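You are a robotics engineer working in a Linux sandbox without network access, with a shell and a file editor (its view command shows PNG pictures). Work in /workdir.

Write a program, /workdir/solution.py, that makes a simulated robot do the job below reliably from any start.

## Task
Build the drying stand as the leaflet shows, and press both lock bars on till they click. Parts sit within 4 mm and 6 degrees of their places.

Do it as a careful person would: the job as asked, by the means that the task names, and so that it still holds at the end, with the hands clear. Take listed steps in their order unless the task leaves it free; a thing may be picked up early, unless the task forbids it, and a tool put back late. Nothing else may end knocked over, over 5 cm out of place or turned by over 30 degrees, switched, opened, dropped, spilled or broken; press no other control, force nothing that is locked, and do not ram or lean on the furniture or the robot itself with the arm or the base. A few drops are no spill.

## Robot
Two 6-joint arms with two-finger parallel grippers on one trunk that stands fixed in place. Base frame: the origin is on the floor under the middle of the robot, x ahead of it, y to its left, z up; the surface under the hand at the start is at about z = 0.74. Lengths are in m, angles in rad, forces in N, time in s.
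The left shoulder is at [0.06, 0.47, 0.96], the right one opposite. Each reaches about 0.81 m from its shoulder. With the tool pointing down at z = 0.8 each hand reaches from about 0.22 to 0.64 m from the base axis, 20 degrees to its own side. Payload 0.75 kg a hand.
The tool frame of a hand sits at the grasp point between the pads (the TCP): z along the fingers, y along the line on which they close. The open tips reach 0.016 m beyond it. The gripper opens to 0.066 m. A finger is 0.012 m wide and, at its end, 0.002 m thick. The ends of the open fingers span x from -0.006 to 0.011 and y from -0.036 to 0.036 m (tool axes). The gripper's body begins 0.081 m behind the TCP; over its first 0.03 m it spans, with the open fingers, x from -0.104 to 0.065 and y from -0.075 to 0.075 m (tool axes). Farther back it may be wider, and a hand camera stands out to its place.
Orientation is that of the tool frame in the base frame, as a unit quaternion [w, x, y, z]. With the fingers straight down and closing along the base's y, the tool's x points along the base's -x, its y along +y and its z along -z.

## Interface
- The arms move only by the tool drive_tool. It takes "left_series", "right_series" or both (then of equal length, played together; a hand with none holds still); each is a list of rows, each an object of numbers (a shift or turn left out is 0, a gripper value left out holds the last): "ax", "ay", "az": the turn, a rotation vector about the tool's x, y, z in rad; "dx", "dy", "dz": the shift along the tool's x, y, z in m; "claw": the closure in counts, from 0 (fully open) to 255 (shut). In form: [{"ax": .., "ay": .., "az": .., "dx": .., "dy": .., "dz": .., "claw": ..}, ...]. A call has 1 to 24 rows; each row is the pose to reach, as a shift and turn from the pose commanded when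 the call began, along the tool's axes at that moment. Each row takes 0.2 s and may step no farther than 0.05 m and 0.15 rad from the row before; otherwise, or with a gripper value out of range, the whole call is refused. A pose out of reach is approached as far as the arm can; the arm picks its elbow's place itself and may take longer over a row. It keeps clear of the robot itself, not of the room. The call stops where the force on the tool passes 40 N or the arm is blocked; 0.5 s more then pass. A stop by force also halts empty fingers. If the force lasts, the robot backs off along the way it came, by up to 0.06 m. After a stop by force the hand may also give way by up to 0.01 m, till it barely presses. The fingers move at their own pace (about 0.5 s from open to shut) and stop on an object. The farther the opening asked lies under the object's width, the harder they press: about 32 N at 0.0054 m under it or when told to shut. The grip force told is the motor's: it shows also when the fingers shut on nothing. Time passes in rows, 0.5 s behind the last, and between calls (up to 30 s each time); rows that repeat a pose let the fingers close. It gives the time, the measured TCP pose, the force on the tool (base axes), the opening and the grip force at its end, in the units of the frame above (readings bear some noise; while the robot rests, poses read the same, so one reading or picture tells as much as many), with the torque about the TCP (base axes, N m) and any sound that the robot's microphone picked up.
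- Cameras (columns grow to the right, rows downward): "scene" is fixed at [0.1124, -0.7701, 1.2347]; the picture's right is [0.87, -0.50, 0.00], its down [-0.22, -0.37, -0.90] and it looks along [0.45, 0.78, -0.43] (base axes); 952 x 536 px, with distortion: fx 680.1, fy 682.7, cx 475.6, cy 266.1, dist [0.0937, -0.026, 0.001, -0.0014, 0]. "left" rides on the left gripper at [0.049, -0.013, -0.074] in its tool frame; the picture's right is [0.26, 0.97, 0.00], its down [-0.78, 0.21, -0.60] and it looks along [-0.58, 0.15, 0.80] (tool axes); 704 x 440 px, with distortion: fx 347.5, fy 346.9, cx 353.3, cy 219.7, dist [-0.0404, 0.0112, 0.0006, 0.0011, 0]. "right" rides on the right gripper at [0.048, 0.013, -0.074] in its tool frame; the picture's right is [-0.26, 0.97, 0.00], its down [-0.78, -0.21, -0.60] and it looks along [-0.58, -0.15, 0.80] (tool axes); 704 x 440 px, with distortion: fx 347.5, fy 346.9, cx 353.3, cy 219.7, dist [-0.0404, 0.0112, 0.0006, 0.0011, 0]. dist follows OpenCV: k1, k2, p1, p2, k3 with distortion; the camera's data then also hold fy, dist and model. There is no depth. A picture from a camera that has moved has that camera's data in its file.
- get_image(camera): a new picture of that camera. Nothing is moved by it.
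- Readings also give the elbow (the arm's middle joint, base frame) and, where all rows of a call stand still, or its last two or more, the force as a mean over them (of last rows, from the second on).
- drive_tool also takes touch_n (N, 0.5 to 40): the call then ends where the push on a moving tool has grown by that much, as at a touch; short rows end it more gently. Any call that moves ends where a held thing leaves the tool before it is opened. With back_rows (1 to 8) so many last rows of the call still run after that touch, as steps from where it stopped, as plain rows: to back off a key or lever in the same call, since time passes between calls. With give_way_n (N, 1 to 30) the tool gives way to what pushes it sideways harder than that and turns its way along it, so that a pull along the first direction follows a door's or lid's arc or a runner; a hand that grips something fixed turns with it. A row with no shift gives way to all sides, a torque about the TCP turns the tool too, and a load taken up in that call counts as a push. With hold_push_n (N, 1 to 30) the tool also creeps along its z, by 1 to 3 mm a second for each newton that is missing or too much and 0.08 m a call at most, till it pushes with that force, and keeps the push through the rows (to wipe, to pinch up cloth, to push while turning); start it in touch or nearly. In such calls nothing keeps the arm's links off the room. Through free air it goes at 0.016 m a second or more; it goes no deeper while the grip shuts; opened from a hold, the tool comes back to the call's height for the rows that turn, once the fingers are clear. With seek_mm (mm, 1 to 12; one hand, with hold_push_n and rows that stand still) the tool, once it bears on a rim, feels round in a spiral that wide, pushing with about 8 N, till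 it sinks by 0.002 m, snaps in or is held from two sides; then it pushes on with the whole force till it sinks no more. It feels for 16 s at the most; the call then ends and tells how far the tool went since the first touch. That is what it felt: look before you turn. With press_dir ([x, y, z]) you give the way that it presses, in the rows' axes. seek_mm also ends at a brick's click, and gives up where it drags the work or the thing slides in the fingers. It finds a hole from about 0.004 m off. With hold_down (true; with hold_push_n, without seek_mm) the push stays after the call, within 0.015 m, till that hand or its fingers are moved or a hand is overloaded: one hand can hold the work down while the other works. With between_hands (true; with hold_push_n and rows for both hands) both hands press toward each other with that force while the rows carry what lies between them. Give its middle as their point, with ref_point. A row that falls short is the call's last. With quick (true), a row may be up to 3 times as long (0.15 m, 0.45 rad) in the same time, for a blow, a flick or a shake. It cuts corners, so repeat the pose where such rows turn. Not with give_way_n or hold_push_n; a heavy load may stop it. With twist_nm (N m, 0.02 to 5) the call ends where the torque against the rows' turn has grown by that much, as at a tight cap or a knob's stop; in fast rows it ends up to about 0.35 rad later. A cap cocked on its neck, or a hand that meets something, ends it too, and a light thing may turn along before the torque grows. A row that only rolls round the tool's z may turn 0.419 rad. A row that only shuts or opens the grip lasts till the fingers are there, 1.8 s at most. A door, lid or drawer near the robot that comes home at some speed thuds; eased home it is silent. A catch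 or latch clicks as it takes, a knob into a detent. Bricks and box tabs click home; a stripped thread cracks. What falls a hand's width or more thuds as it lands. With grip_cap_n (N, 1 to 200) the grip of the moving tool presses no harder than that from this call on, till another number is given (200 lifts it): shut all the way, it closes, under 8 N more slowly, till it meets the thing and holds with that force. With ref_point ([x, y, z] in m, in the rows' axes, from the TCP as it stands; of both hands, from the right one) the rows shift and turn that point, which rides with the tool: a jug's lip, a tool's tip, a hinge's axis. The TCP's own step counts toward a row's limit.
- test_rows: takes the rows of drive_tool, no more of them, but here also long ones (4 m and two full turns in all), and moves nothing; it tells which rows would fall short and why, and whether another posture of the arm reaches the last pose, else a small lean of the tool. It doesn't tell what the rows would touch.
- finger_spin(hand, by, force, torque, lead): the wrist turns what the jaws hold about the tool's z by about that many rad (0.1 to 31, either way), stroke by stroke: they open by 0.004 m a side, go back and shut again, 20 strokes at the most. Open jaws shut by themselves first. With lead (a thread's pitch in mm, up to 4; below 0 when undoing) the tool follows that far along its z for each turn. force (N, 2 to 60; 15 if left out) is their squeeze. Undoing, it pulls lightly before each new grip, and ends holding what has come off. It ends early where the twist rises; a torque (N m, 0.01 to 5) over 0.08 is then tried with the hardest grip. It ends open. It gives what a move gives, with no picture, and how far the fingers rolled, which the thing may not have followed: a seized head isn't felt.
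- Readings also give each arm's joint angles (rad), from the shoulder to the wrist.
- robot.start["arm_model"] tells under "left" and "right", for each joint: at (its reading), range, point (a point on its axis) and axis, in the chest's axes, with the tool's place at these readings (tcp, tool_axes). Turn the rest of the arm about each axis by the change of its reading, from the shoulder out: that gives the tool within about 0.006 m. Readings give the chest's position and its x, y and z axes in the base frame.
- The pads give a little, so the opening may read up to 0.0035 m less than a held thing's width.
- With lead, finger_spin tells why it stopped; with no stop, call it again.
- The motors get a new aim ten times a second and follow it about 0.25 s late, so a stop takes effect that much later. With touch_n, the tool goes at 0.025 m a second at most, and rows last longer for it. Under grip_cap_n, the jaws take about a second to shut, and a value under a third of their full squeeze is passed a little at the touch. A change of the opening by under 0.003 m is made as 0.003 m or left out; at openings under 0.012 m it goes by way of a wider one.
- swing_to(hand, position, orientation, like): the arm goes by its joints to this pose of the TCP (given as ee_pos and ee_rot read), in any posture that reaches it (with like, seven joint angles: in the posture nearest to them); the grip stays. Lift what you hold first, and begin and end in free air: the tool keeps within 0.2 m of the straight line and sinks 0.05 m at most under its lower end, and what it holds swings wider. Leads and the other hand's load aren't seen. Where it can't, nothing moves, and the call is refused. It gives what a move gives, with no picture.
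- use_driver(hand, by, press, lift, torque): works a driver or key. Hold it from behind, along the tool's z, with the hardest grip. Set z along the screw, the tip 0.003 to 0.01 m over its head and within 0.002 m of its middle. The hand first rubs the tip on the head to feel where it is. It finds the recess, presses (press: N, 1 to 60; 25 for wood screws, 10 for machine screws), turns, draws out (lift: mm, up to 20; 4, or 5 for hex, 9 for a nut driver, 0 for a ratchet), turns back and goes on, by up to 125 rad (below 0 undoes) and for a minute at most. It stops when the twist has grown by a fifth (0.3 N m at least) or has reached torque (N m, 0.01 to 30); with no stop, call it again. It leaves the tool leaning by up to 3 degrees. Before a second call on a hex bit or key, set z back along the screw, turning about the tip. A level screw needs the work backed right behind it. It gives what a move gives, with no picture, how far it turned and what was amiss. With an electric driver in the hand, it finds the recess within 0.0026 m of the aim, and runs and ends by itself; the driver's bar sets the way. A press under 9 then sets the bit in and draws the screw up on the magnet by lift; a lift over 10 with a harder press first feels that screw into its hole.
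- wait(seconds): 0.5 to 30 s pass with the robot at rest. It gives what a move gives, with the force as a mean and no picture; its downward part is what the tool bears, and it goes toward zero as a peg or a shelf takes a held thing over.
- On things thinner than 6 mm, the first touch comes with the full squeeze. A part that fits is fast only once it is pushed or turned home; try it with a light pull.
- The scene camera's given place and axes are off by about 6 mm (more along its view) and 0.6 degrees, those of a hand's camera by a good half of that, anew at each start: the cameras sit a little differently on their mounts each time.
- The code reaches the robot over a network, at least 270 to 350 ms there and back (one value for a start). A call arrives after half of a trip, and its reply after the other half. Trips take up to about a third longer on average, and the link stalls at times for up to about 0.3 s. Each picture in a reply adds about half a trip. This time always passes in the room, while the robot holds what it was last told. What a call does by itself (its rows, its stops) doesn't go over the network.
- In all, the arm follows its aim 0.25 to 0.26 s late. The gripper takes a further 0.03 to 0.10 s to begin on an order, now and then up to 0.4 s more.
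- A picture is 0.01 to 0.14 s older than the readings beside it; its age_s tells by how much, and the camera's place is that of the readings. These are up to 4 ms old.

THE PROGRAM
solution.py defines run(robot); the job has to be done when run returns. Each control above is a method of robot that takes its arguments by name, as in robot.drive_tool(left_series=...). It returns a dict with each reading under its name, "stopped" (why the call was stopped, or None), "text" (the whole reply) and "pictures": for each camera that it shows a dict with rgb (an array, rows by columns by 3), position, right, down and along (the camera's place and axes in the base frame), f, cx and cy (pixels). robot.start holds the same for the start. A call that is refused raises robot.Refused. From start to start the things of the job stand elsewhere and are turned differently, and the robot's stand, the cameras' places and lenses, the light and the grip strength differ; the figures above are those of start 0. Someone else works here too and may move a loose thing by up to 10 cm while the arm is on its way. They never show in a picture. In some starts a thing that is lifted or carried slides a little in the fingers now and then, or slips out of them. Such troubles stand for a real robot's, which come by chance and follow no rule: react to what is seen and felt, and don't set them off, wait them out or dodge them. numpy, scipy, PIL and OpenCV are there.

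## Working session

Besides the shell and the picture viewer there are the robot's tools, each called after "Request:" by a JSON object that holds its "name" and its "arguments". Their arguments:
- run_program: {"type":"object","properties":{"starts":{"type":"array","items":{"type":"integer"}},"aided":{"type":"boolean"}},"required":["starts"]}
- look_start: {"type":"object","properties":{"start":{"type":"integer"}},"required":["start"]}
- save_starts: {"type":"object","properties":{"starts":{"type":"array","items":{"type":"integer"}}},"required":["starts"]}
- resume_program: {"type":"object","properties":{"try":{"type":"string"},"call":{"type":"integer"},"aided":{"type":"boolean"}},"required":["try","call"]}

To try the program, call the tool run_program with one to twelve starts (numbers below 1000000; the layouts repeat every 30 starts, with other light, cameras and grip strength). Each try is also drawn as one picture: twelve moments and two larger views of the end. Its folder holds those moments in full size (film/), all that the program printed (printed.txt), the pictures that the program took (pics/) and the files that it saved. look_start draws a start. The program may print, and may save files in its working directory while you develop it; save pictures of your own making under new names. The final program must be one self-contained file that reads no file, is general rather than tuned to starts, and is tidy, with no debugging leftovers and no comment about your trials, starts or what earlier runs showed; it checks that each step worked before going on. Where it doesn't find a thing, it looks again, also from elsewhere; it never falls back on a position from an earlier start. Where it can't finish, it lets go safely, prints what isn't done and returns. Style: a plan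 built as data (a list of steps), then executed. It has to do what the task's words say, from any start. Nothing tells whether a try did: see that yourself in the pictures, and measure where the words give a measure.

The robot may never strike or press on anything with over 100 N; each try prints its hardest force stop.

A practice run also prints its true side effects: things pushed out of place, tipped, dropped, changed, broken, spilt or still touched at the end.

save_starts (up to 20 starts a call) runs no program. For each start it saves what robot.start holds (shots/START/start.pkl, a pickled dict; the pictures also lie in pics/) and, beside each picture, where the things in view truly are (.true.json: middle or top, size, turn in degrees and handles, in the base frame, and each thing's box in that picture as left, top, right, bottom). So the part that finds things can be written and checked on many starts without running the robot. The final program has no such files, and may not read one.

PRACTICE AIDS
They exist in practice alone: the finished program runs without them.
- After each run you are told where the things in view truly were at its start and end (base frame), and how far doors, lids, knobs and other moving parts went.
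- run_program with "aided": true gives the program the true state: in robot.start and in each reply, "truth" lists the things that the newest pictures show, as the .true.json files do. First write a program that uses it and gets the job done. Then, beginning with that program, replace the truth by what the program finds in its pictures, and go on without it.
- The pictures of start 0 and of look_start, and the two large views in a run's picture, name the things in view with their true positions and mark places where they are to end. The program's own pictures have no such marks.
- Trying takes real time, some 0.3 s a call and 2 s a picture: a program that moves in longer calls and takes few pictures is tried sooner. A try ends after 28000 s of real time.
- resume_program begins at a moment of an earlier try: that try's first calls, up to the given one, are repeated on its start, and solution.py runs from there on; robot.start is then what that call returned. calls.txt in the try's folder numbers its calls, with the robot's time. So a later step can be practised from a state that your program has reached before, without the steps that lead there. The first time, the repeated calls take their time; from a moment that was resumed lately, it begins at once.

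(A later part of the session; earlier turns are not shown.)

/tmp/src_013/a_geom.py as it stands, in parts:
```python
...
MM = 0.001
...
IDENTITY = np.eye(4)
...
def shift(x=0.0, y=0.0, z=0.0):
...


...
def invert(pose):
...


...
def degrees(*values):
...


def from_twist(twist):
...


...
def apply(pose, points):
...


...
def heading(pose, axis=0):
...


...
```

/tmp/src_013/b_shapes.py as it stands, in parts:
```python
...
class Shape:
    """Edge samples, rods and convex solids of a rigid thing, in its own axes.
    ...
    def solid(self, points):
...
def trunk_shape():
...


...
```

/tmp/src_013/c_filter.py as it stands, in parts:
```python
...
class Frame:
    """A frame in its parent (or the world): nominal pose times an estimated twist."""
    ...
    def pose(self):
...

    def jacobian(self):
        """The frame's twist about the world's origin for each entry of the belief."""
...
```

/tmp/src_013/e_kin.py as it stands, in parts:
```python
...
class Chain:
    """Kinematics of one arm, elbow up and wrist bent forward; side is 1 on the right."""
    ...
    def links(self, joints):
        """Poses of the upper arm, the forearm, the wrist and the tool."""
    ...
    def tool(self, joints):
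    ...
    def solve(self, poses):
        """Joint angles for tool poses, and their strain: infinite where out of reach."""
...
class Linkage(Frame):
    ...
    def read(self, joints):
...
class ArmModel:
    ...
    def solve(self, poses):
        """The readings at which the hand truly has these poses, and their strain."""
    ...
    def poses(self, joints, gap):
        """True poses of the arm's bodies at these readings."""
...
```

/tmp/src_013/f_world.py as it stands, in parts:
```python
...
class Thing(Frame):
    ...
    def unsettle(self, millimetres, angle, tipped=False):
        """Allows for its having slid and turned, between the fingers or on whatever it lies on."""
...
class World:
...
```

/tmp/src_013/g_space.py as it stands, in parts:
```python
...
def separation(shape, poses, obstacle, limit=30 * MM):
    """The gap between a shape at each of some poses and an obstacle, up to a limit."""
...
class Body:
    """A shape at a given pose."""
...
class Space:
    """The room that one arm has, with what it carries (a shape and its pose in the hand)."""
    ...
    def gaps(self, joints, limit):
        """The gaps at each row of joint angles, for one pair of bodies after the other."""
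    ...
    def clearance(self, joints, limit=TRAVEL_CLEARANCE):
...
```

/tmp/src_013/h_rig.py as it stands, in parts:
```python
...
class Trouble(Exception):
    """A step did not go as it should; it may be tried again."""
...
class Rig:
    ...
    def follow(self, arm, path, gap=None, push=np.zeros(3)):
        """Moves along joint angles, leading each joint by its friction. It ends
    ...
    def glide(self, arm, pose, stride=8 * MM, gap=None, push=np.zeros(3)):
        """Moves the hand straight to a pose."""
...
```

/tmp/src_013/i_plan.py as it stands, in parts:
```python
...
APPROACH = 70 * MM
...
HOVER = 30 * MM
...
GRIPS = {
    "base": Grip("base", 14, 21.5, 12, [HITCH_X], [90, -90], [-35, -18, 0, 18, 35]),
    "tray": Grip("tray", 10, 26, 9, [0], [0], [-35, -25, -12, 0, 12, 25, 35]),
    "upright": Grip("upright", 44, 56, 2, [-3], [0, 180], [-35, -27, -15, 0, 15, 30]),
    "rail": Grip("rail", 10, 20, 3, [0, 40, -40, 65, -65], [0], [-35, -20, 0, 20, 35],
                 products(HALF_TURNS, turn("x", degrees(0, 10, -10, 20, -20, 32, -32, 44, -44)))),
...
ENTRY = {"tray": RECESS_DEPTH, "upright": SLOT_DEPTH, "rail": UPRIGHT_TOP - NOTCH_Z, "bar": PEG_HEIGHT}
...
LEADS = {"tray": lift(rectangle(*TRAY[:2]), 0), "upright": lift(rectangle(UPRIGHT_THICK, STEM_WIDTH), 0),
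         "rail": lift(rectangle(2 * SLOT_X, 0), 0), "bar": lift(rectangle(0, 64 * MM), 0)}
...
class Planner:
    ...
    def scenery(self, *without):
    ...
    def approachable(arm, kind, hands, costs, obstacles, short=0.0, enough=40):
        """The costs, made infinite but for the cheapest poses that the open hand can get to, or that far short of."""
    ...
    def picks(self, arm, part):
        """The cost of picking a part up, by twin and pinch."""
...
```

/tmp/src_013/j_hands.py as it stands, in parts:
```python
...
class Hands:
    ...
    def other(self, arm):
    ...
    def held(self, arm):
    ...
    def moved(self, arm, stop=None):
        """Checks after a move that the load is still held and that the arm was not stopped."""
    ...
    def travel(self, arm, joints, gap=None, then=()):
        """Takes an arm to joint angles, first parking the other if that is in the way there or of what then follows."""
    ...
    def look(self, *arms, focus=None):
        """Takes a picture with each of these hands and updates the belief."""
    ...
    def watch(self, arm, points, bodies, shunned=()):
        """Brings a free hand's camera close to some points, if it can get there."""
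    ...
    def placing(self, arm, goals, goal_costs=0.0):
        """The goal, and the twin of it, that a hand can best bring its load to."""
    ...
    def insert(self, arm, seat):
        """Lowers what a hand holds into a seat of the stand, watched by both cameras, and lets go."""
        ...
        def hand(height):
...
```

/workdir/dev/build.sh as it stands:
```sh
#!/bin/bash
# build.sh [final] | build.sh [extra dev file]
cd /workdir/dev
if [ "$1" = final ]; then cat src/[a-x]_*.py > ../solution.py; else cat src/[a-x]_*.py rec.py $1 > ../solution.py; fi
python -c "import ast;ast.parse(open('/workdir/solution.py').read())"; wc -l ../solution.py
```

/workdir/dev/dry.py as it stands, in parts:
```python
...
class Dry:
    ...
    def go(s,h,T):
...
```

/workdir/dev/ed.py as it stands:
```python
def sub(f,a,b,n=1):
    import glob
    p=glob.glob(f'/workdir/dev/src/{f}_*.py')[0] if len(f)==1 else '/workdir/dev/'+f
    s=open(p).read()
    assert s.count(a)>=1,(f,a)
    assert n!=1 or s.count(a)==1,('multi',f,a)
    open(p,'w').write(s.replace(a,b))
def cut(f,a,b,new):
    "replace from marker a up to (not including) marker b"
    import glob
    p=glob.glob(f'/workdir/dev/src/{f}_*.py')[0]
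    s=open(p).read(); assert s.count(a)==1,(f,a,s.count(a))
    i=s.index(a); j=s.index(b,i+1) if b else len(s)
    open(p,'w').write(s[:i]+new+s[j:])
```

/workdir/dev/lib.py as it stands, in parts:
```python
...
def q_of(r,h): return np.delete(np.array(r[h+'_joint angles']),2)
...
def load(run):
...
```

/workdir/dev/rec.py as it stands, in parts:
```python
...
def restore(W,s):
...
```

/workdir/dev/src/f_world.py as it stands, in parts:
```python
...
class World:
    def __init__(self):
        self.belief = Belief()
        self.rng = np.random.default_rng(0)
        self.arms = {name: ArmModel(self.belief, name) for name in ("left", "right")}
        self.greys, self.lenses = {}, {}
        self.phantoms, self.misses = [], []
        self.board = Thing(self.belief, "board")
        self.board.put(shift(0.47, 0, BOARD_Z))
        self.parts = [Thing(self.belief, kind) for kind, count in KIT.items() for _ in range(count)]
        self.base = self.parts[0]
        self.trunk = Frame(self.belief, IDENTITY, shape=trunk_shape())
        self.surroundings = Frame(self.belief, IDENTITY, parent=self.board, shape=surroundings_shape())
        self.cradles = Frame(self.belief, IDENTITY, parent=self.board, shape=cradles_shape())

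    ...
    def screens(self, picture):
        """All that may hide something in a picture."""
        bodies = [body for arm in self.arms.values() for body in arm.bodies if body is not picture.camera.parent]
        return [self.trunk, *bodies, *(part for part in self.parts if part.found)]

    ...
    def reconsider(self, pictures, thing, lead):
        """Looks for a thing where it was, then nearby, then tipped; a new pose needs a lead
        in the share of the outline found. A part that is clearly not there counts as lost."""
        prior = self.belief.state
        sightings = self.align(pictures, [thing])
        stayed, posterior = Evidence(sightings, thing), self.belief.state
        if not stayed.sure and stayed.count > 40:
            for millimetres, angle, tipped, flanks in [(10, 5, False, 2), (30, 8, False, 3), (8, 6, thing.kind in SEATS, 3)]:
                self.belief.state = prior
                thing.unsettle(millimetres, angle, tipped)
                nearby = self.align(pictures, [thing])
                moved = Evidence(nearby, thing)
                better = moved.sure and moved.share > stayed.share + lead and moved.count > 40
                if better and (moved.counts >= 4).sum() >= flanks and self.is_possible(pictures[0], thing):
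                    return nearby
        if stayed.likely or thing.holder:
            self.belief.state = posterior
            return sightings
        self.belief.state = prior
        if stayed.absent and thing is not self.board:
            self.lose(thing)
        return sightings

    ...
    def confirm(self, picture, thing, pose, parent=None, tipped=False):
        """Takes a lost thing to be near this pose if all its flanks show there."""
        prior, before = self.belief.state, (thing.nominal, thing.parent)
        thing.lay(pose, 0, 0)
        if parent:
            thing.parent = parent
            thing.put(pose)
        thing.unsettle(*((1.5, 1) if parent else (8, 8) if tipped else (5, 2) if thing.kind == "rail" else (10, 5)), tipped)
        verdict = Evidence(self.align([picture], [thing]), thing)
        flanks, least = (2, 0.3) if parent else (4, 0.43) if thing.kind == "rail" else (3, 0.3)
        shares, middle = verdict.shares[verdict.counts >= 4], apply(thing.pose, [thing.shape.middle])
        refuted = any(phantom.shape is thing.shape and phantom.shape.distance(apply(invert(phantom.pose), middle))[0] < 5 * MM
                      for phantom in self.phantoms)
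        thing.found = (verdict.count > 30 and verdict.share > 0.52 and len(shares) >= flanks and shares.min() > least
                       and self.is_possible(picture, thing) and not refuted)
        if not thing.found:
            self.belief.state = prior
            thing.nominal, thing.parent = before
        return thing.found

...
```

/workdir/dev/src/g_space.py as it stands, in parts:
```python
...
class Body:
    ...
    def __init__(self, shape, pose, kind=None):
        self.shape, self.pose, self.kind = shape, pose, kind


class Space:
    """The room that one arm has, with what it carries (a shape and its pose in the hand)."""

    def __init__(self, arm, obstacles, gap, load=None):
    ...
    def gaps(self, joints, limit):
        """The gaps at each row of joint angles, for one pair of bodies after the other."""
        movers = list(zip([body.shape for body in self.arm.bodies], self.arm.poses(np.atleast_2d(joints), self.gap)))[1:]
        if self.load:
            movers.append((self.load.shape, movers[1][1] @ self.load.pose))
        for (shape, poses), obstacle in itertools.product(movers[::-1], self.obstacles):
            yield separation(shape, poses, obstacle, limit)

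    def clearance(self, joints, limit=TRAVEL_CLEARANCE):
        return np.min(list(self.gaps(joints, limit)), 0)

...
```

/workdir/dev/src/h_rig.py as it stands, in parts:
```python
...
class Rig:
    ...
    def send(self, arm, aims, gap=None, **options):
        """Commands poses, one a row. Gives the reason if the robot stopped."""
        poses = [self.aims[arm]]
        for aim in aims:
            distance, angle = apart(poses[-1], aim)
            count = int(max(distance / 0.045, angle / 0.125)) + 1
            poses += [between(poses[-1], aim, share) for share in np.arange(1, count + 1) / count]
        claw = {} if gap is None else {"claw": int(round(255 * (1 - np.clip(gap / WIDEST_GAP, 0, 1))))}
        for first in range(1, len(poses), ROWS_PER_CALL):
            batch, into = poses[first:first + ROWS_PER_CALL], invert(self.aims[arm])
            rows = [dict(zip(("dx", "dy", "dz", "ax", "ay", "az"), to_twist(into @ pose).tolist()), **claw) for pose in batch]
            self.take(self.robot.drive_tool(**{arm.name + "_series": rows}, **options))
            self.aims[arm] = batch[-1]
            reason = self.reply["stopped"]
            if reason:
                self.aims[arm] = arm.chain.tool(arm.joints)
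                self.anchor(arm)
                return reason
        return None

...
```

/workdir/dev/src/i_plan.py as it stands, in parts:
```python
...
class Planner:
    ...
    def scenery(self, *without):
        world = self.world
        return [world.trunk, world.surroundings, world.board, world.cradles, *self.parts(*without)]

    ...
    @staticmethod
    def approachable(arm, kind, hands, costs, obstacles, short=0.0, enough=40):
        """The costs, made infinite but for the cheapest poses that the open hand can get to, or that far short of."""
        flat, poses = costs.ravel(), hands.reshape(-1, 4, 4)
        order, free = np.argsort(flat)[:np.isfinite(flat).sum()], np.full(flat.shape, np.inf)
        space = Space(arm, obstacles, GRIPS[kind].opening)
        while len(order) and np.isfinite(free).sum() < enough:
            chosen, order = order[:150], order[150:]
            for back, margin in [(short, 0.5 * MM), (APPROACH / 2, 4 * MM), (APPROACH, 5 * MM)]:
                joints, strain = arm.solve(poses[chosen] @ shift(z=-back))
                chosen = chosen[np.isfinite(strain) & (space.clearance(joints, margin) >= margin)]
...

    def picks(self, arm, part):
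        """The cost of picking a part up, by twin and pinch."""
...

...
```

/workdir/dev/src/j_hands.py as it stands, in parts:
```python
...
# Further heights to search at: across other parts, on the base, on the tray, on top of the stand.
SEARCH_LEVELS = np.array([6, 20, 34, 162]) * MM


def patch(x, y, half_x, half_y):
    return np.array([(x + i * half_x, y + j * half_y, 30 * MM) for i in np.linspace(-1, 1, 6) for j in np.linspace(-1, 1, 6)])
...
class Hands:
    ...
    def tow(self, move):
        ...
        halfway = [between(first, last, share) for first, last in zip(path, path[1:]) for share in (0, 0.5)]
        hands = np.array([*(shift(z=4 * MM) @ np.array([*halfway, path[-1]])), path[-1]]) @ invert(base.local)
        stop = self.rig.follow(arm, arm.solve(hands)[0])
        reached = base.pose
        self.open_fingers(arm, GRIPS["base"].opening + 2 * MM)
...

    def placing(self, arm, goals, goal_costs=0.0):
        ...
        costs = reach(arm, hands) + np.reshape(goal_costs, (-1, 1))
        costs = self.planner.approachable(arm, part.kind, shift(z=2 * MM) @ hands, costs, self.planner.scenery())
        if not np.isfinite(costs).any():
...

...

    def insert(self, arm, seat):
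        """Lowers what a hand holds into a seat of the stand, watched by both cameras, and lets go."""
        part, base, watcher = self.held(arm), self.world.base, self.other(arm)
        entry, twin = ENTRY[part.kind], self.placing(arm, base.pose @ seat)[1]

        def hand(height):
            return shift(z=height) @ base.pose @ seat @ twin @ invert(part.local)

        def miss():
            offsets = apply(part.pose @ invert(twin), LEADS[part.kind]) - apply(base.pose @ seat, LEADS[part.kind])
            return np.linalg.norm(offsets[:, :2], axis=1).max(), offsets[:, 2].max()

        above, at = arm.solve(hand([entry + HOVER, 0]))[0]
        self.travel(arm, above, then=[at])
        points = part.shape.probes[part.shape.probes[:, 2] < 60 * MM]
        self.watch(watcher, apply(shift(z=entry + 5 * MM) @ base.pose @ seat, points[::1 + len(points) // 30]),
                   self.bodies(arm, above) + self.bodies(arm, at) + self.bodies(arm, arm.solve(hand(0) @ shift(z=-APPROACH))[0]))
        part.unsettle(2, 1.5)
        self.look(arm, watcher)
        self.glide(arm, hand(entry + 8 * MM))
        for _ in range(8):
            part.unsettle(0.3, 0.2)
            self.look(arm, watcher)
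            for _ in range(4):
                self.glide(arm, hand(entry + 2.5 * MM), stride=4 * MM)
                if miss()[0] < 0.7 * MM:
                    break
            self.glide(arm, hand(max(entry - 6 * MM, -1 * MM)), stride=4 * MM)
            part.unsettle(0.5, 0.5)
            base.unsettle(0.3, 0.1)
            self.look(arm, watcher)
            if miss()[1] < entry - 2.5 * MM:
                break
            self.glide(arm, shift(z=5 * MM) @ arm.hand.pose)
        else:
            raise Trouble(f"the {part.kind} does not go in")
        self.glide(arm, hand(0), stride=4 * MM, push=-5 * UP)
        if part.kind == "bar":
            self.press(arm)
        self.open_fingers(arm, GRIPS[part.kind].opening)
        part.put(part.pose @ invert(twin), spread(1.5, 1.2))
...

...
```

Request:
{"name": "run_program", "arguments": {"starts": [70], "aided": true}}

```text
start 70: the program ran to its end; ended at 271 s after 704 calls; force stops 0; side effects: none; picture: runs/014_start70/film.png
truly, at the start (base frame, m): bamboo stand base middle [0.583, -0.09, 0.758], turned -90.0 degrees; drip tray middle [0.418, -0.09, 0.76], turned -88.0 degrees; stand upright middle [0.425, -0.298, 0.752], turned 2.0 degrees; stand upright middle [0.621, -0.298, 0.752], turned 2.0 degrees; bamboo rail middle [0.477, 0.194, 0.751], turned -176.0 degrees; bamboo rail middle [0.503, 0.135, 0.756], turned 0.0 degrees; bamboo rail middle [0.503, 0.101, 0.756], turned 0.0 degrees; bamboo rail middle [0.503, 0.067, 0.756], turned 0.0 degrees; lock bar middle [0.418, 0.026, 0.753], turned -90.0 degrees; lock bar middle [0.418, -0.206, 0.753], turned -90.0 degrees; stand parts board middle [0.523, -0.09, 0.748], turned -90.0 degrees
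truly, at the end (base frame, m): bamboo stand base middle [0.583, -0.09, 0.758], turned -90.0 degrees; drip tray middle [0.418, -0.09, 0.76], turned -88.0 degrees; stand upright middle [0.425, -0.298, 0.752], turned 2.0 degrees; stand upright middle [0.621, -0.298, 0.752], turned 2.0 degrees; bamboo rail middle [0.477, 0.194, 0.751], turned -176.0 degrees; bamboo rail middle [0.503, 0.135, 0.756], turned 0.0 degrees; bamboo rail middle [0.503, 0.101, 0.756], turned 0.0 degrees; bamboo rail middle [0.503, 0.067, 0.756], turned 0.0 degrees; lock bar middle [0.418, 0.026, 0.753], turned -90.0 degrees; lock bar middle [0.418, -0.206, 0.753], turned -90.0 degrees; stand parts board middle [0.523, -0.09, 0.748], turned -90.0 degrees; yellow t-shirt middle [0.571, 0.349, 0.772], its own corners (two of the hem, then the upper outer ends) [[0.492, 0.345, 0.741], [0.564, 0.353, 0.741], [0.62, 0.251, 0.741], [0.516, 0.426, 0.741]], the middle of its top edge [0.655, 0.327, 0.745], 20% lying open
every row is in reach
every row is in reach
```

```bash
cd /workdir/dev && ./build.sh && cat > t.py <<'E'
from lib import *
import re
D=pickle.load(open('../runs/014_start70/probe.pkl','rb'))
print(collections.Counter(re.sub(r'[-\d.]+','N',r)[:130] for *_,r in D).most_common(10))
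bad=np.array(["body" in r for *_,r in D]); c=np.array([x[2] for x in D]); Q=np.array([x[1] for x in D])
ch=Chain(1); L=ch.links(Q); w=L[2][:,:3,3]; e=L[1][:,:3,3]; t=L[3][:,:3,3]
for lo,hi in [(-15,0),(0,10),(10,20),(20,40),(40,70),(70,101)]:
    m=(c*1e3>=lo)&(c*1e3<hi); print(lo,hi,m.sum(),bad[m].sum())
im=np.full((500,1200,3),255,np.uint8)
for b,p,cc in zip(bad,w,c):
    col=(255,0,0) if b else (0,150,0)
    cv2.circle(im,(int(p[0]*1500)+50,int((1.25-p[2])*1000)),3,col,-1 if cc>0.005 else 1)
    cv2.circle(im,(int(p[1]*1000)+950,int((1.25-p[2])*1000)),3,col,-1 if cc>0.005 else 1)
for x in np.arange(0,0.31,0.05): cv2.putText(im,'%.2f'%x,(int(x*1500)+50,490),0,0.4,(0,0,0)); cv2.line(im,(int(x*1500)+50,0),(int(x*1500)+50,500),(220,220,220))
for z in np.arange(0.8,1.25,0.05): cv2.putText(im,'%.2f'%z,(0,int((1.25-z)*1000)),0,0.4,(0,0,0))
for y in np.arange(-0.4,0.21,0.1): cv2.putText(im,'%.1f'%y,(int(y*1000)+950,490),0,0.4,(0,0,0))
cv2.imwrite('m0.png',im[...,::-1])
E
python t.py
```

```text
2345 ../solution.py
[('every row is in reach', 527), ('right hand would fall short: row N (row N: joint N at its end (N is at the shoulder); short by N m and N rad; another posture of t', 125), ("right hand would fall short: row N (row N: the arm can't take that pose from this posture; short by N m and N rad; another posture", 21), ("right hand would fall short: row N (row N: the arm would meet the robot's body; short by N m and N rad; no clear posture reaches t", 20), ('right hand would fall short: row N (row N: joint N at its end (N is at the shoulder); short by N m and N rad; no clear posture rea', 7)]
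-15 0 103 19
0 10 66 1
10 20 63 0
20 40 103 0
40 70 115 0
70 101 250 0
```

View /workdir/dev/m0.png

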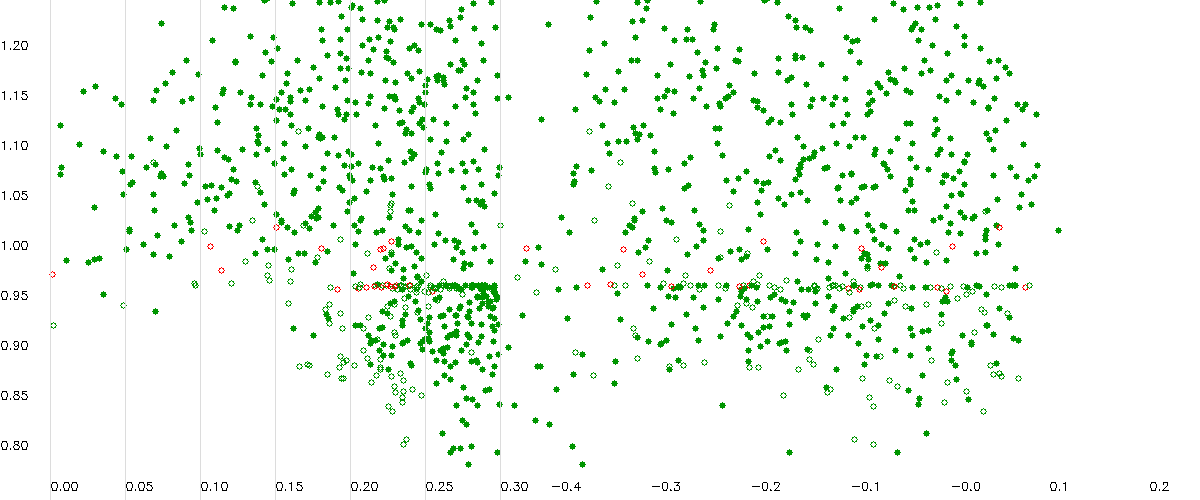

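```bash
cd /workdir/dev && cat > t.py <<'E'
from v import *
d=load('013_start70')
W=restore(World(),d['looks'][86]['after']); W0=World()
q=q_of(d['log'][413][2],'right')
for w in (W,W0):
    a=w.arms['right']; print(Space(a,[w.trunk],0.026).clearance(q,0.1),a.poses(q,0.026)[2][:3,3],[g for g in Space(a,[w.trunk],0.026).gaps(q,0.1)])
D=pickle.load(open('../runs/014_start70/probe.pkl','rb'))
a=W0.arms['right']; sh=a.hand.shape
rows=[]
for T,q,c,r in D:
    if 'every' in r or 'body' in r:
        ds=[]
        for s in sh.solids:
            S=Shape().solid(s); ds.append(separation(S,T[None],Body(W0.trunk.shape,IDENTITY),0.1)[0]+0.005)
        rows.append(('body' in r,np.array(ds)*1e3,r))
for b,ds,r in rows:
    if b: print(ds.round(),r[70:120])
ok=np.array([ds for b,ds,r in rows if not b]); print('ok min',np.sort(ok,0)[:8].round())
T=a.chain.tool(q_of(d['log'][413][2],'right'))
print([1e3*(separation(Shape().solid(s),T[None],Body(W0.trunk.shape,IDENTITY),0.1)[0]+0.005) for s in sh.solids])
E
python t.py
```

```text
[0.0137] [0.377  0.0193 0.813 ] [array([0.1]), array([0.1]), array([0.0137]), array([0.0809])]
[-0.0153] [0.3347 0.0441 0.8179] [array([0.0561]), array([0.0618]), array([-0.0153]), array([0.0693])]
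[ 2. 25. -3. 44.] t's body; short by 0.039 m and 0.14 rad; no clear 
[31. 68. 36. 63.] t's body; short by 0.029 m and 0.175 rad; no clear
[-0. 26. 31.  5.] t's body; short by 0.031 m and 0.244 rad; no clear
[44. 63. 31. 74.] t's body; short by 0.015 m and 0.035 rad; no clear
[ 8. 34. 54. 27.] t's body; short by 0.023 m and 0.14 rad; no clear 
[14. 35. 36. 26.] t's body; short by 0.039 m and 0.192 rad; no clear
[47. 73. 31. 69.] t's body; short by 0.004 m and 0.017 rad; no clear
[ 6. 33. 41. 31.] t's body; short by 0.016 m and 0.07 rad; no clear 
[49. 75. 72. 55.] t's body; short by 0.011 m and 0.105 rad; no clear
[ 1.  8. 18. 57.] t's body; short by 0.033 m and 0.105 rad; no clear
[17. 45. 38. 25.] t's body; short by 0.015 m and 0.087 rad; no clear
[ 4. 29. 30. 10.] t's body; short by 0.033 m and 0.262 rad; no clear
[ 9. 33. 44. 34.] t's body; short by 0.047 m and 0.367 rad; no clear
[36. 62. 47. 42.] t's body; short by 0.025 m and 0.122 rad; no clear
[ 9. 35. -1. 56.] t's body; short by 0.029 m and 0.07 rad; no clear 
[ 8. 34. 33.  6.] t's body; short by 0.003 m and 0.035 rad; no clear
[ 3. 31. 31. 29.] t's body; short by 0.024 m and 0.122 rad; no clear
[ 5. 31.  9. 59.] t's body; short by 0.005 m and 0.017 rad; no clear
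[-0. 22. 29.  0.] t's body; short by 0.038 m and 0.332 rad; no clear
[23. 47. -0. 97.] t's body; short by 0.005 m and 0.017 rad; no clear
ok min [[-5. -5. -5. -3.]
 [-3. -3. -2. -2.]
 [-2. -3. -1.  0.]
 [-2. -2. -1.  5.]
 [-1. -1.  0.  6.]
 [-0.  1.  1.  7.]
 [ 2.  1.  1.  8.]
 [ 2.  2.  2.  8.]]
[np.float64(46.59920656991451), np.float64(45.553277740006834), np.float64(105.00000000000001), np.float64(-6.289835829503044)]
```

```bash
cd /workdir/dev && cat > t.py <<'E'
from v import *
import re
for f in sorted(glob.glob('../runs/013_start*')):
    d=load(f.split('/')[-1]); ev=open(f+'/events.txt').read().split('\n')
    for k,l in enumerate(ev):
        if ' tow ' in l:
            e=next(x for x in ev[k:] if 'open_fingers' in x or 'TROUBLE' in x)
            if 'TROUBLE' in e: print(f[-2:],e); continue
            c=int(e.split()[0][1:]); L=int(e.split()[1][1:]); h=l.split()[4]
            c0=c
            while len(d['log'][c0][1][h+'_series'])>2 and 'claw' not in d['log'][c0][1][h+'_series'][0]: c0-=1
            if 'claw' not in d['log'][c0][1][h+'_series'][0]: c0-=2
            cmd=IDENTITY
            for j in range(c0+1,c+1):
                row=d['log'][j][1][h+'_series'][-1]; cmd=cmd@from_twist(np.array([row[k] for k in ("dx", "dy", "dz", "ax", "ay", "az")]))
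            r0,r1=d['log'][c0][2],d['log'][c][2]
            ch=Chain(1 if h=='right' else -1); T0=ch.tool(q_of(r0,h))
            W0=restore(World(),d['looks'][L-1]['after']); W1=restore(World(),d['looks'][L]['after'])
            hit=apply(invert(W0.base.pose),W0.arms[h].hand.pose[:3,3]); hit=np.array([np.sign(hit[0])*0.113,0,0])
            print(f[-2:],h,'cmd',(1e3*T0[:3,:3]@cmd[:3,3])[:2].round(),'read',(1e3*(np.array(r1[h+'_ee_pos'])-r0[h+'_ee_pos']))[:2].round(),'base',(1e3*(apply(W1.base.pose,hit)-apply(W0.base.pose,hit)))[:2].round(),'dyaw %.0f'%np.degrees(heading(invert(W0.base.pose)@W1.base.pose)),'F',r1[h+'_force'],'gap',r1[h+'_finger_gap'],' '.join(l.split()[6:10]))
E
python t.py
```

```text
60 right cmd [-27.  10.] read [-25.   7.] base [-25.   6.] dyaw -6 F [-0.8, -1.0, -0.5] gap 0.0133 cost 22.2 lean 18
60 right cmd [-55.   8.] read [-54.   6.] base [-55.   5.] dyaw -13 F [3.6, 2.8, -0.1] gap 0.0133 cost 20.4 lean 18
65 right cmd [ -8. -56.] read [-11. -52.] base [-13. -52.] dyaw 15 F [-1.5, -1.6, 1.2] gap 0.0136 cost 2.7 lean 18
65 right cmd [-180.   42.] read [-172.   36.] base [-171.   39.] dyaw -10 F [0.0, -5.1, 2.7] gap 0.0136 cost 12.7 lean 18
65 right cmd [ 65. -25.] read [47. -3.] base [47. -3.] dyaw -1 F [6.4, 6.5, 1.1] gap 0.0136 cost 13.3 lean 35
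66 left cmd [-57.  98.] read [-54.  95.] base [-58.  94.] dyaw -19 F [9.2, -7.2, -3.8] gap 0.0134 cost 16.3 lean 35
66 left cmd [-12.  -8.] read [-9. -5.] base [-8. -5.] dyaw 2 F [-2.6, 5.7, -3.1] gap 0.0134 cost 17.5 lean 0
66 left cmd [-38. -46.] read [-34. -43.] base [-31. -42.] dyaw 13 F [2.9, -4.4, -1.6] gap 0.0134 cost 8.6 lean 18
70 right cmd [ 70. -28.] read [ 64. -16.] base [ 60. -13.] dyaw 16 F [5.0, 5.3, -2.7] gap 0.0133 cost 20.2 lean -35
70 right cmd [29. -5.] read [25.  0.] base [25.  3.] dyaw 6 F [-11.0, -4.6, 1.9] gap 0.0133 cost 18.7 lean -35
70 right cmd [-178.  -96.] read [-168.  -99.] base [-175.  -73.] dyaw 43 F [3.8, 1.3, 0.0] gap 0.0133 cost 18.5 lean -35
70 right cmd [-31.  29.] read [-24.  22.] base [-23.  23.] dyaw -4 F [-0.5, -3.8, 2.0] gap 0.0133 cost 14.7 lean 0
72 right cmd [-28.  11.] read [-25.   5.] base [-25.   4.] dyaw -6 F [5.7, 2.2, 0.3] gap 0.0135 cost 21.2 lean 18
72 right cmd [-13.   7.] read [-12.   3.] base [-13.   3.] dyaw -3 F [-8.2, -6.9, 0.3] gap 0.0135 cost 19.8 lean 18
72 right cmd [-41.   9.] read [-40.   7.] base [-40.   6.] dyaw -10 F [3.0, 3.5, -1.0] gap 0.0135 cost 19.2 lean 18
73 left cmd [-195.  -32.] read [-188.  -28.] base [-187.  -35.] dyaw 11 F [-0.1, 5.0, 1.0] gap 0.0135 cost 14.4 lean 18
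73 left cmd [  0. -14.] read [ -0. -12.] base [ -1. -12.] dyaw 3 F [-3.6, 5.4, 2.6] gap 0.0135 cost 14.6 lean 0
73 left cmd [39. 75.] read [20. 49.] base [21. 48.] dyaw 12 F [-6.3, -2.1, 2.3] gap 0.0133 cost 17.0 lean 35
73 left cmd [ 39. -14.] read [ 31. -23.] base [ 31. -22.] dyaw -8 F [1.1, -1.4, 1.3] gap 0.0135 cost 13.0 lean 35
73 left cmd [ 9. 10.] read [0. 0.] base [ 1. -0.] dyaw -0 F [-7.2, 2.3, 3.2] gap 0.0135 cost 12.4 lean 35
73 left cmd [ 9. 10.] read [0. 0.] base [ 1. -1.] dyaw -0 F [-8.7, 1.1, 0.9] gap 0.0135 cost 11.5 lean 35
76 right cmd [84. -1.] read [79.  6.] base [79.  5.] dyaw 20 F [-13.3, -4.7, -1.1] gap 0.0134 cost 13.6 lean -18
76 right cmd [ -2. -13.] read [-7. -5.] base [-7. -4.] dyaw -2 F [9.0, 7.1, 1.8] gap 0.0134 cost 12.4 lean -18
76 right cmd [  1. -14.] read [-5. -4.] base [-4. -4.] dyaw -1 F [0.8, 3.3, 1.3] gap 0.0134 cost 12.2 lean -18
76 right cmd [-92. -33.] read [-85. -39.] base [-87. -30.] dyaw 23 F [-0.1, -3.0, 2.8] gap 0.0134 cost 14.1 lean 35
76 right cmd [-104.  -44.] read [-93. -50.] base [-94. -44.] dyaw 22 F [2.9, -3.7, 0.2] gap 0.0134 cost 11.6 lean -18
85 left cmd [-181.  -87.] read [-167.  -81.] base [-165.  -82.] dyaw 30 F [0.6, 6.9, 1.7] gap 0.0134 cost 13.2 lean 18
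85 left cmd [63. 53.] read [42. 29.] base [45. 29.] dyaw 8 F [1.6, -4.7, 1.8] gap 0.0134 cost 10.7 lean 35
85 right cmd [-14.   1.] read [-10.  -2.] base [-10.  -2.] dyaw -0 F [0.4, -1.2, -3.3] gap 0.0134 cost 10.6 lean 18
85 left cmd [17. 38.] read [-1. 19.] base [ 1. 19.] dyaw 5 F [-7.0, -1.4, -0.3] gap 0.0134 cost 9.9 lean 35
85 left cmd [15. 22.] read [3. 7.] base [3. 7.] dyaw 2 F [0.2, -3.8, -0.4] gap 0.0134 cost 10.2 lean 35
85 right cmd [11.  8.] read [7. 8.] base [6. 8.] dyaw -1 F [-3.4, -3.8, 3.6] gap 0.0134 cost 9.5 lean 18
85 right cmd [11.  8.] read [6. 9.] base [ 6. 10.] dyaw -1 F [-1.3, -3.4, 3.9] gap 0.0134 cost 9.6 lean 18
86 right cmd [-84. -13.] read [-77. -17.] base [-77. -16.] dyaw 4 F [-0.8, -3.3, -1.0] gap 0.0133 cost 11.8 lean 0
89 right cmd [-140.   32.] read [-132.   26.] base [-131.   27.] dyaw -9 F [0.9, -1.4, -0.3] gap 0.0133 cost 12.0 lean 0
89 right cmd [ 21. -94.] read [  8. -74.] base [ 12. -76.] dyaw -19 F [-6.9, 2.1, 0.5] gap 0.0133 cost 9.7 lean 35
```

```bash
cd /workdir/dev && cat > t.py <<'E'
from v import *
for run,h,cs in [('013_start73','left',[97,98,99,100,101,102,123,124,125,126,127,128]),]:
  d=load(run)
  ch=Chain(1 if h=='right' else -1)
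  aim=None
  for i,(n,kw,r) in enumerate(d['log']):
    if n=='swing_to' and kw['hand']==h:
        aim=shift(*kw['position']); w,x,y,z=kw['orientation']; aim[:3,:3]=Rotation.from_quat([x,y,z,w]).as_matrix()
    if n=='drive_tool' and h+'_series' in kw:
        row=kw[h+'_series'][-1]
        aim=aim@from_twist(np.array([row[k] for k in ("dx", "dy", "dz", "ax", "ay", "az")]))
        if i in cs: print(i,len(kw[h+'_series']),(1e3*(aim[:3,3]-r[h+'_ee_pos'])).round(1),q_of(r,h),(1e3*(ch.solve(aim)[0]-q_of(r,h))).round(),r[h+'_force'],r[h+'_wrist_torque'],r[h+'_finger_gap'])
E
python t.py
```

```text
97 3 [ 5.3 -3.6 16.6] [0.508 0.915 1.21  0.84  0.78  1.73 ] [ -1. -22.  -9.   4.   3.  -4.] [-6.1, 2.7, -1.6] [-0.06, -0.22, 0.21] 0.0182
98 2 [ 5.5 -3.3 16.2] [0.508 0.915 1.21  0.841 0.782 1.723] [ -1. -22.  -9.   3.   1.   3.] [2.3, 0.0, 0.5] [0.12, 0.07, -0.19] 0.0135
99 16 [24.8 22.7 15.5] [0.436 0.848 1.351 0.883 0.661 1.77 ] [-49. -19. -15.  -7.  -8.  11.] [-6.3, -2.1, 2.3] [-0.3, 0.17, -0.18] 0.0133
100 3 [ 5.8 -2.8 15.3] [0.436 0.846 1.353 0.883 0.663 1.77 ] [  0. -21.  -8.   2.  -2.   0.] [-5.0, 2.5, 0.8] [0.11, -0.29, 0.19] 0.0133
101 2 [ 5.4 -1.9 14.4] [0.436 0.846 1.351 0.887 0.663 1.763] [  0. -21.  -6.  -2.  -2.   7.] [2.3, -0.1, 0.1] [0.04, 0.22, -0.23] 0.0234
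102 10 [ 5.3 -1.7 15.8] [0.375 0.656 1.508 0.871 0.721 1.735] [ -0. -21. -14.  -6.   6.  15.] [8.7, -3.1, -2.1] [0.01, 0.19, -0.2] 0.0234
123 3 [ 6.4 -2.8 17.6] [0.431 1.011 1.011 0.777 0.866 1.819] [ -1. -22.  -9.   3.  -4.  -0.] [-1.2, -0.3, -1.8] [0.06, -0.04, 0.0] 0.0182
124 2 [ 5.6 -2.  17.5] [0.431 1.011 1.014 0.782 0.857 1.812] [ -1. -22. -12.  -2.   5.   7.] [7.9, -3.0, -0.8] [-0.04, 0.08, -0.18] 0.0135
125 6 [14.3  7.4 18.5] [0.431 1.012 1.009 0.78  0.859 1.813] [-19. -23. -10.  -0.  -9.  16.] [-7.2, 2.3, 3.2] [-0.08, -0.25, -0.08] 0.0135
126 3 [ 5.3 -3.3 18.1] [0.429 1.011 1.012 0.784 0.859 1.808] [  2. -23. -10.  -2.  -1.   5.] [10.0, -3.5, -2.0] [0.08, 0.02, -0.1] 0.0135
127 2 [ 5.3 -3.5 18.5] [0.429 1.011 1.014 0.784 0.857 1.808] [  2. -23. -12.  -2.   1.   5.] [11.1, -4.5, -3.2] [-0.08, 0.29, -0.13] 0.0236
128 9 [ 5.2 -2.8 20.3] [0.4   0.853 1.107 0.75  0.927 1.84 ] [ -1. -24. -14.   6.   2.  -3.] [-3.6, 2.0, -2.0] [0.01, -0.22, 0.13] 0.0236
```

```bash
cd /workdir/dev && cat > t.py <<'E'
from v import *
d=load('013_start73')
for i in (99,125):
    print([l for l in d['log'][i][2]['text'].split('\n') if not l.startswith(('right','chest'))])
    print(np.array([[r[k] for k in ("dx", "dy", "dz", "ax", "ay", "az")] for r in d['log'][i][1]['left_series']]).round(3)[-6:])
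keys=collections.Counter()
for f in sorted(glob.glob('../runs/01[23]_start*')):
    try: d=load(f.split('/')[-1])
    except Exception: continue
    for n,kw,r in d['log']:
        if isinstance(r,dict): keys.update(k for k in r if k not in d['log'][0][2])
print(keys)
E
python t.py
```

```text
['clock: 313.7', 'left_ee_pos: [0.5536, 0.1353, 0.7821]', 'left_ee_rot: [0.217, 0.787, -0.519, 0.251]', 'left_force: [-6.3, -2.1, 2.3]', 'left_wrist_torque: [-0.3, 0.17, -0.18]', 'left_finger_gap: 0.0133', 'left_finger_force: 25.2', 'left_joint angles: [0.436, 0.848, 0.0, 1.351, 0.883, 0.661, 1.77]', 'left_elbow: [0.3001, 0.3581, 1.1141]', "left joints allow a turn about the tool's z of: [4.712, -1.222]"]
[[-0.035 -0.044 -0.046  0.148  0.01  -0.177]
 [-0.039 -0.048 -0.05   0.16   0.011 -0.193]
 [-0.044 -0.052 -0.053  0.173  0.011 -0.208]
 [-0.059 -0.051 -0.038  0.158 -0.007 -0.216]
 [-0.059 -0.051 -0.038  0.158 -0.007 -0.216]
 [-0.051 -0.051 -0.043  0.163  0.002 -0.207]]
['clock: 398.6', 'left_ee_pos: [0.585, 0.1118, 0.7839]', 'left_ee_rot: [0.233, 0.746, -0.573, 0.246]', 'left_force: [-7.2, 2.3, 3.2]', 'left_wrist_torque: [-0.08, -0.25, -0.08]', 'left_finger_gap: 0.0135', 'left_finger_force: 24.8', 'left_joint angles: [0.431, 1.012, 0.0, 1.009, 0.78, 0.859, 1.813]', 'left_elbow: [0.3198, 0.351, 1.0677]', "left joints allow a turn about the tool's z of: [4.887, -1.222]"]
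[[ 0.009  0.001 -0.01   0.007  0.008  0.009]
 [-0.003 -0.007 -0.003  0.016  0.001 -0.015]
 [-0.009 -0.012 -0.003  0.022 -0.003 -0.032]
 [-0.011 -0.012  0.     0.022  0.001 -0.03 ]
 [-0.011 -0.012  0.     0.022  0.001 -0.03 ]
 [-0.005 -0.011 -0.006  0.024  0.005 -0.023]]
Counter({"right joints allow a turn about the tool's z of": 3299, 'taken': 2496, "left joints allow a turn about the tool's z of": 2394, 'left_mean force': 832, 'right_mean force': 832, 'stops so far': 117, 'heard': 34, 'stopped in row 3 (right hand)': 12, 'stopped in row 2 (right hand)': 2, 'stopped in row 6 (right hand)': 2, 'stopped in row 5 (right hand)': 2, 'right hand out of reach, approached as far as the arm can': 2, 'stopped in row 11 (right hand)': 1, 'stopped in row 5 (left hand)': 1, 'stopped in row 7 (right hand)': 1})
```

```bash
cd /workdir/dev && cat > t.py <<'E'
from v import *
X=[];Y=[];G=[]
for f in sorted(glob.glob('../runs/013_start*')):
  if f.endswith('70'): continue
  d=load(f.split('/')[-1])
  for h in ('left','right'):
    ch=Chain(1 if h=='right' else -1); aim=None
    for i,(n,kw,r) in enumerate(d['log']):
        if n=='swing_to' and kw['hand']==h:
            aim=shift(*kw['position']); w,x,y,z=kw['orientation']; aim[:3,:3]=Rotation.from_quat([x,y,z,w]).as_matrix()
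        if n=='drive_tool' and h+'_series' in kw:
            row=kw[h+'_series'][-1]
            aim=aim@from_twist(np.array([row[k] for k in ("dx", "dy", "dz", "ax", "ay", "az")]))
            q=q_of(r,h); Y.append(ch.solve(aim)[0]-q); X.append(-ch.jacobian(q).T@np.r_[r[h+'_force'],r[h+'_wrist_torque']]); G.append(-ch.load(q))
X,Y,G=map(np.array,(X,Y,G))
for j in range(6):
    A=np.c_[X[:,j],G[:,j]]; c=np.linalg.lstsq(A,Y[:,j],rcond=None)[0]; print(j,c.round(5),(Y[:,j]-A@c).std().round(4),X[:,j].std().round(2))
E
python t.py; grep -h "not between" -B3 ../runs/01[123]_start*/events.txt | cut -c1-140 | grep -v '^--' | awk 'NR%4==3||NR%4==0' | head -70
```

```text
0 [0.0014 0.    ] 0.0029 0.55
1 [0.0036 0.0012] 0.0053 1.77
2 [0.0016 0.0011] 0.005 1.8
3 [0.0079 0.0052] 0.004 0.26
4 [0.0011 0.0024] 0.0038 0.96
5 [0.0271 0.    ] 0.0045 0.05
c178 L37 t473 STOP stopped in row 11 (right hand): the held thing left the tool; the commanded pose is now the measured one
c179 L37 t474 TROUBLE the upright is not between the fingers
c167 L38 t537 STOP stopped in row 5 (left hand): the held thing left the tool; the commanded pose is now the measured one
c168 L38 t538 TROUBLE the upright is not between the fingers
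c320 L70 t834     glide err [-0.8  0.4  0.8] F [-4.  2. -1.] gap 13.9 
c321 L70 t835 TROUBLE the rail is not between the fingers
c274 L58 t708     glide err [-1.1  1.3 -2.1] F [-2.  4. -1.] gap 13.6 
c275 L58 t709 TROUBLE the rail is not between the fingers
```

```bash
cd /workdir/runs && for f in 01[0123]_start*/events.txt; do grep -B12 "left the tool" $f | awk -v f=${f%/*} '/ grasp /{g=$6} {a=b;b=c;c=$0} /left the tool/{print f,g,"|",substr(b,1,95),"|",$1,$8}'; done; ls -d 01[0123]_start* | wc -l
```

```text
011_start13 base#0 | c107 L24 t201 back_off left | c108 4
011_start13 base#0 | c109 L24 t204     glide err [ -2.2  -0.3 -39.4] F [ 5. -3. -0.] gap 24.5  | c109 was
011_start24 bar#4 | c316 L67 t630     glide err [ 0.2  0.4 -0.3] F [-3.  5. -1.] gap 14.7 bar[-15.6 -165.5 -149.9|0 | c317 5
012_start30 upright#2 | c176 L37 t464 lay_down right [ 0.513 -0.309  0.752] | c178 11
012_start43 upright#2 | c166 L38 t534 insert left [0.1   0.    0.006] | c167 5
012_start46 tray#1 | c35 L11 t92     glide err [-1.1 -0.3 -0.8] F [ 2.  2. -3.] gap 11.2 tra[-0.3 166.6 -5.4|0.1 0.1 | c36 6
013_start65 upright#2 | c127 L30 t367     glide err [-1.5  0.   0.5] F [-6. -1. -1.] gap 48.1  | c129 5
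013_start66 bar#5 | c348 L81 t840     glide err [-0.2  0.2  0.5] F [ 6.  4. -4.] gap 14.8 bar[-6.6 -171.3 -149.6|0. | c349 7
013_start85 upright#2 | c214 L45 t663     glide err [-0.7  0.1 -0.1] F [-6. -4. -2.] gap 48.0  | c216 5
36
```

```bash
cd /workdir/dev && cat > t.py <<'E'
from ed import *
# guard
sub('h','''            reason = self.reply["stopped"]
''','''            reason = self.reply["stopped"] or ("short of its aim" if "out of reach" in self.reply["text"] else None)
''')
sub('g','''        for (shape, poses), obstacle in itertools.product(movers[::-1], self.obstacles):
            yield separation(shape, poses, obstacle, limit)
''','''        for (shape, poses), obstacle in itertools.product(movers[::-1], self.obstacles):
            yield separation(shape, poses, obstacle, limit)
        # The robot guards its trunk by the readings, not by the true poses.
        yield separation(self.arm.hand.shape, self.arm.chain.tool(np.atleast_2d(joints)), TRUNK, limit)
''')
sub('g','''        self.shape, self.pose, self.kind = shape, pose, kind

''','''        self.shape, self.pose, self.kind = shape, pose, kind


TRUNK = Body(trunk_shape(), IDENTITY)

''')
sub('f','''        self.trunk = Frame(self.belief, IDENTITY, shape=trunk_shape())
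''','')
sub('f','[self.trunk, *bodies','[TRUNK, *bodies')
sub('i','[world.trunk, ','[TRUNK, ')
# margins
cut('i','''    def approachable(''','''    def picks(''','''    def approachable(arm, kind, hands, costs, obstacles, short=0.0, leeway=0.0, enough=40):
        """The costs, made infinite but for the cheapest poses that the open hand can get to, or that far short of.
        The leeway is taken off the margins."""
        flat, poses = costs.ravel(), hands.reshape(-1, 4, 4)
        order, free = np.argsort(flat)[:np.isfinite(flat).sum()], np.full(flat.shape, np.inf)
        space = Space(arm, obstacles, GRIPS[kind].opening)
        while len(order) and np.isfinite(free).sum() < enough:
            chosen, order = order[:150], order[150:]
            for back, margin in [(short, 0.0), (APPROACH / 2, 4 * MM), (APPROACH, 5 * MM)]:
                joints, strain = arm.solve(poses[chosen] @ shift(z=-back))
                chosen = chosen[np.isfinite(strain) & (space.clearance(joints, margin) >= margin - leeway)]
            free[chosen] = flat[chosen]
        return free.reshape(costs.shape)

''')
sub('j','''shift(z=2 * MM) @ hands, costs, self.planner.scenery())''','''shift(z=2 * MM) @ hands, costs, self.planner.scenery(), leeway=3 * MM)''')
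# tow
cut('j','''        hands = np.array([*(shift(z=4 * MM)''','''        reached = base.pose''','''        joints = arm.solve(shift(z=4 * MM) @ np.array([*halfway, path[-1]]) @ invert(base.local))[0]
        stop, aim = self.rig.follow(arm, joints), joints[-1].copy()
        # The soft waist trails far behind when it drags a load.
        for _ in range(2):
            lag = joints[-1, 0] - arm.joints[0]
            if not stop and abs(lag) > 0.006:
                aim[0] += np.clip(lag, -0.04, 0.04)
                stop = self.rig.follow(arm, [aim])
        stop = stop or self.rig.glide(arm, shift(z=-3 * MM) @ arm.hand.pose)
''')
# board
sub('f','''moved.share > stayed.share + lead and moved.count > 40''','''moved.share > stayed.share + lead and moved.count > (250 if thing is self.board else 40)''')
# rail
cut('f','''        flanks, least = (2, 0.3) if parent''','''        refuted = any(''','''        shares, middle = verdict.shares[verdict.counts >= 4], apply(thing.pose, [thing.shape.middle])
        least = 0.3 if parent or thing.kind != "rail" else 0.43 if len(shares) == 4 else 0.55
''')
sub('f','len(shares) >= flanks and shares.min()','len(shares) >= (2 if parent else 3) and shares.min()')
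# rim
cut('j','''    def insert(self''','''        self.glide(arm, hand(0), stride=4 * MM, push''','''    def insert(self, arm, seat):
        """Lowers what a hand holds into a seat of the stand, watched by both cameras, and lets go."""
        part, base, watcher = self.held(arm), self.world.base, self.other(arm)
        entry, twin, aim = ENTRY[part.kind], self.placing(arm, base.pose @ seat)[1], seat

        def hand(height):
            return shift(z=height) @ base.pose @ aim @ twin @ invert(part.local)

        def miss():
            offsets = apply(part.pose @ invert(twin), LEADS[part.kind]) - apply(base.pose @ aim, LEADS[part.kind])
            return np.linalg.norm(offsets[:, :2], axis=1).max(), offsets[:, 2].max()

        above, at, behind = arm.solve(hand([entry + HOVER, 0, 0]) @ shift(z=[0, 0, -APPROACH]))[0]
        self.travel(arm, above, then=[at])
        points = part.shape.probes[part.shape.probes[:, 2] < 60 * MM]
        points = apply(shift(z=entry + 5 * MM) @ base.pose @ seat, points[::1 + len(points) // 30])
        bodies = [body for joints in (above, at, behind) for body in self.bodies(arm, joints)]
        self.watch(watcher, points, bodies)
        part.unsettle(2, 1.5)
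        self.look(arm, watcher)
        self.glide(arm, hand(entry + 8 * MM))
        for attempt, aim in enumerate(PROBES @ seat):
            if attempt % 4 == 2:
                self.watch(watcher, points, bodies, [arm.camera.pose, watcher.camera.pose])
                part.unsettle(2, 1.5)
            part.unsettle(0.3, 0.2)
            self.look(arm, watcher)
            for _ in range(4):
                self.glide(arm, hand(entry + 2.5 * MM), stride=4 * MM)
                if miss()[0] < 0.7 * MM:
                    break
            self.glide(arm, hand(max(entry - 6 * MM, -1 * MM)), stride=4 * MM)
            part.unsettle(0.5, 0.5)
            base.unsettle(0.3, 0.1)
            self.look(arm, watcher)
            if miss()[1] < entry - 2.5 * MM:
                break
            self.glide(arm, shift(z=5 * MM) @ arm.hand.pose)
        else:
            raise Trouble(f"the {part.kind} does not go in")
''')
sub('j','''SEARCH_LEVELS = np.array([6, 20, 34, 162]) * MM
''','''SEARCH_LEVELS = np.array([6, 20, 34, 162]) * MM
# Where a part is lowered, one try after the other, while it lands on the rim of its seat.
PROBES = shift(*np.array([(0, 0), (0, 0), (0, 0), (2, 0), (-2, 0), (0, 2), (0, 0), (0, -2), (3.5, 0), (-3.5, 0)]).T * MM)
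''')
E
python t.py && grep -n "trunk" *.py src/*.py | grep -v "^t.py\|^probe" | head; ./build.sh; cat dryall.sh; head -30 det.py
```

```text
e1.py:143:sub('i','return [world.trunk, world.surroundings, world.board, *self.parts(*without)]','''return [world.trunk, world.surroundings, world.board, world.cradles, *self.parts(*without)]
src/b_shapes.py:243:def trunk_shape():
src/g_space.py:38:TRUNK = Body(trunk_shape(), IDENTITY)
src/g_space.py:55:        # The robot guards its trunk by the readings, not by the true poses.
2363 ../solution.py
#!/bin/bash
cd /workdir/dev; echo "$@" | tr ' ' '\n' | xargs -P2 -I{} sh -c 'python dry.py {} > /tmp/dryout{}.txt 2>&1'
for n in "$@"; do grep -v '^Not\|^The' /tmp/dryout$n.txt | cut -c1-190 | uniq | tail -4; done
"det.py RUNPAT [stride]: re-detect all lying parts in each single-arm look; compare with truth"
from v import *
import collections
C=collections.Counter(); bad=[]
def truth_at(d,call):
    r=d['log'][call][2]; return r.get('truth',[])
for f in sorted(glob.glob('/workdir/runs/%s*/log.pkl'%sys.argv[1])):
    nm=f.split('/')[3]; d=load(nm); B=[T for k_,T in shot_truth(int(nm.split('start')[1])%30) if k_=='board'][0]
    for k in range(4,len(d['looks']),int(sys.argv[2])):
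        W,P,tp=at(d,k,'after'); p=P[-1]
        if not W.board.found or p.camera.pose[2,3]<0.95: continue
        lying=[t for t in W.parts if not t.parent and (t.kind!='base' or not any(x.parent is t for x in W.parts[2:]))]
        for t in lying: W.lose(t)
        W.detect(p); M=B@invert(W.board.pose); tp=truth_at(d,d['looks'][k]['call']+len(P)-1)
        for t in tp:
            kd=KIND.get(t['name'])
            if kd in (None,'board') or t['centre'][2]>0.765: continue
            c=apply(invert(M),t['centre']); u,z=p.project(c)
            if not p.holds(u,60) or hidden(c[None]+0.02*UP,p.camera.pose[:3,3],[b for b in W.screens(p) if not isinstance(b,Thing)])[0]: continue
            kd2=kd+('W' if t['centre'][2]<0.75 else ''); C[kd2,'n']+=1
            ok=any(x.found and x.kind==kd and np.linalg.norm(apply(x.pose,x.shape.middle)-c)<0.008 for x in W.parts); C[kd2,'ok']+=ok
            if not ok and kd2 in('railW','base'): bad.append((nm[9:],k,'miss',kd2))
        for x in lying:
            if x.found:
                c=apply(M@x.pose,x.shape.middle); e=min([np.linalg.norm(c-t['centre']) for t in tp if KIND.get(t['name'])==x.kind] or [1])
                if e>0.008: C[x.kind,'false']+=1; bad.append((nm[9:],k,x.kind,round(e*1e3),xyy(invert(W.board.pose)@x.pose)))
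print(sorted(C.items())); print(bad[:40])
```

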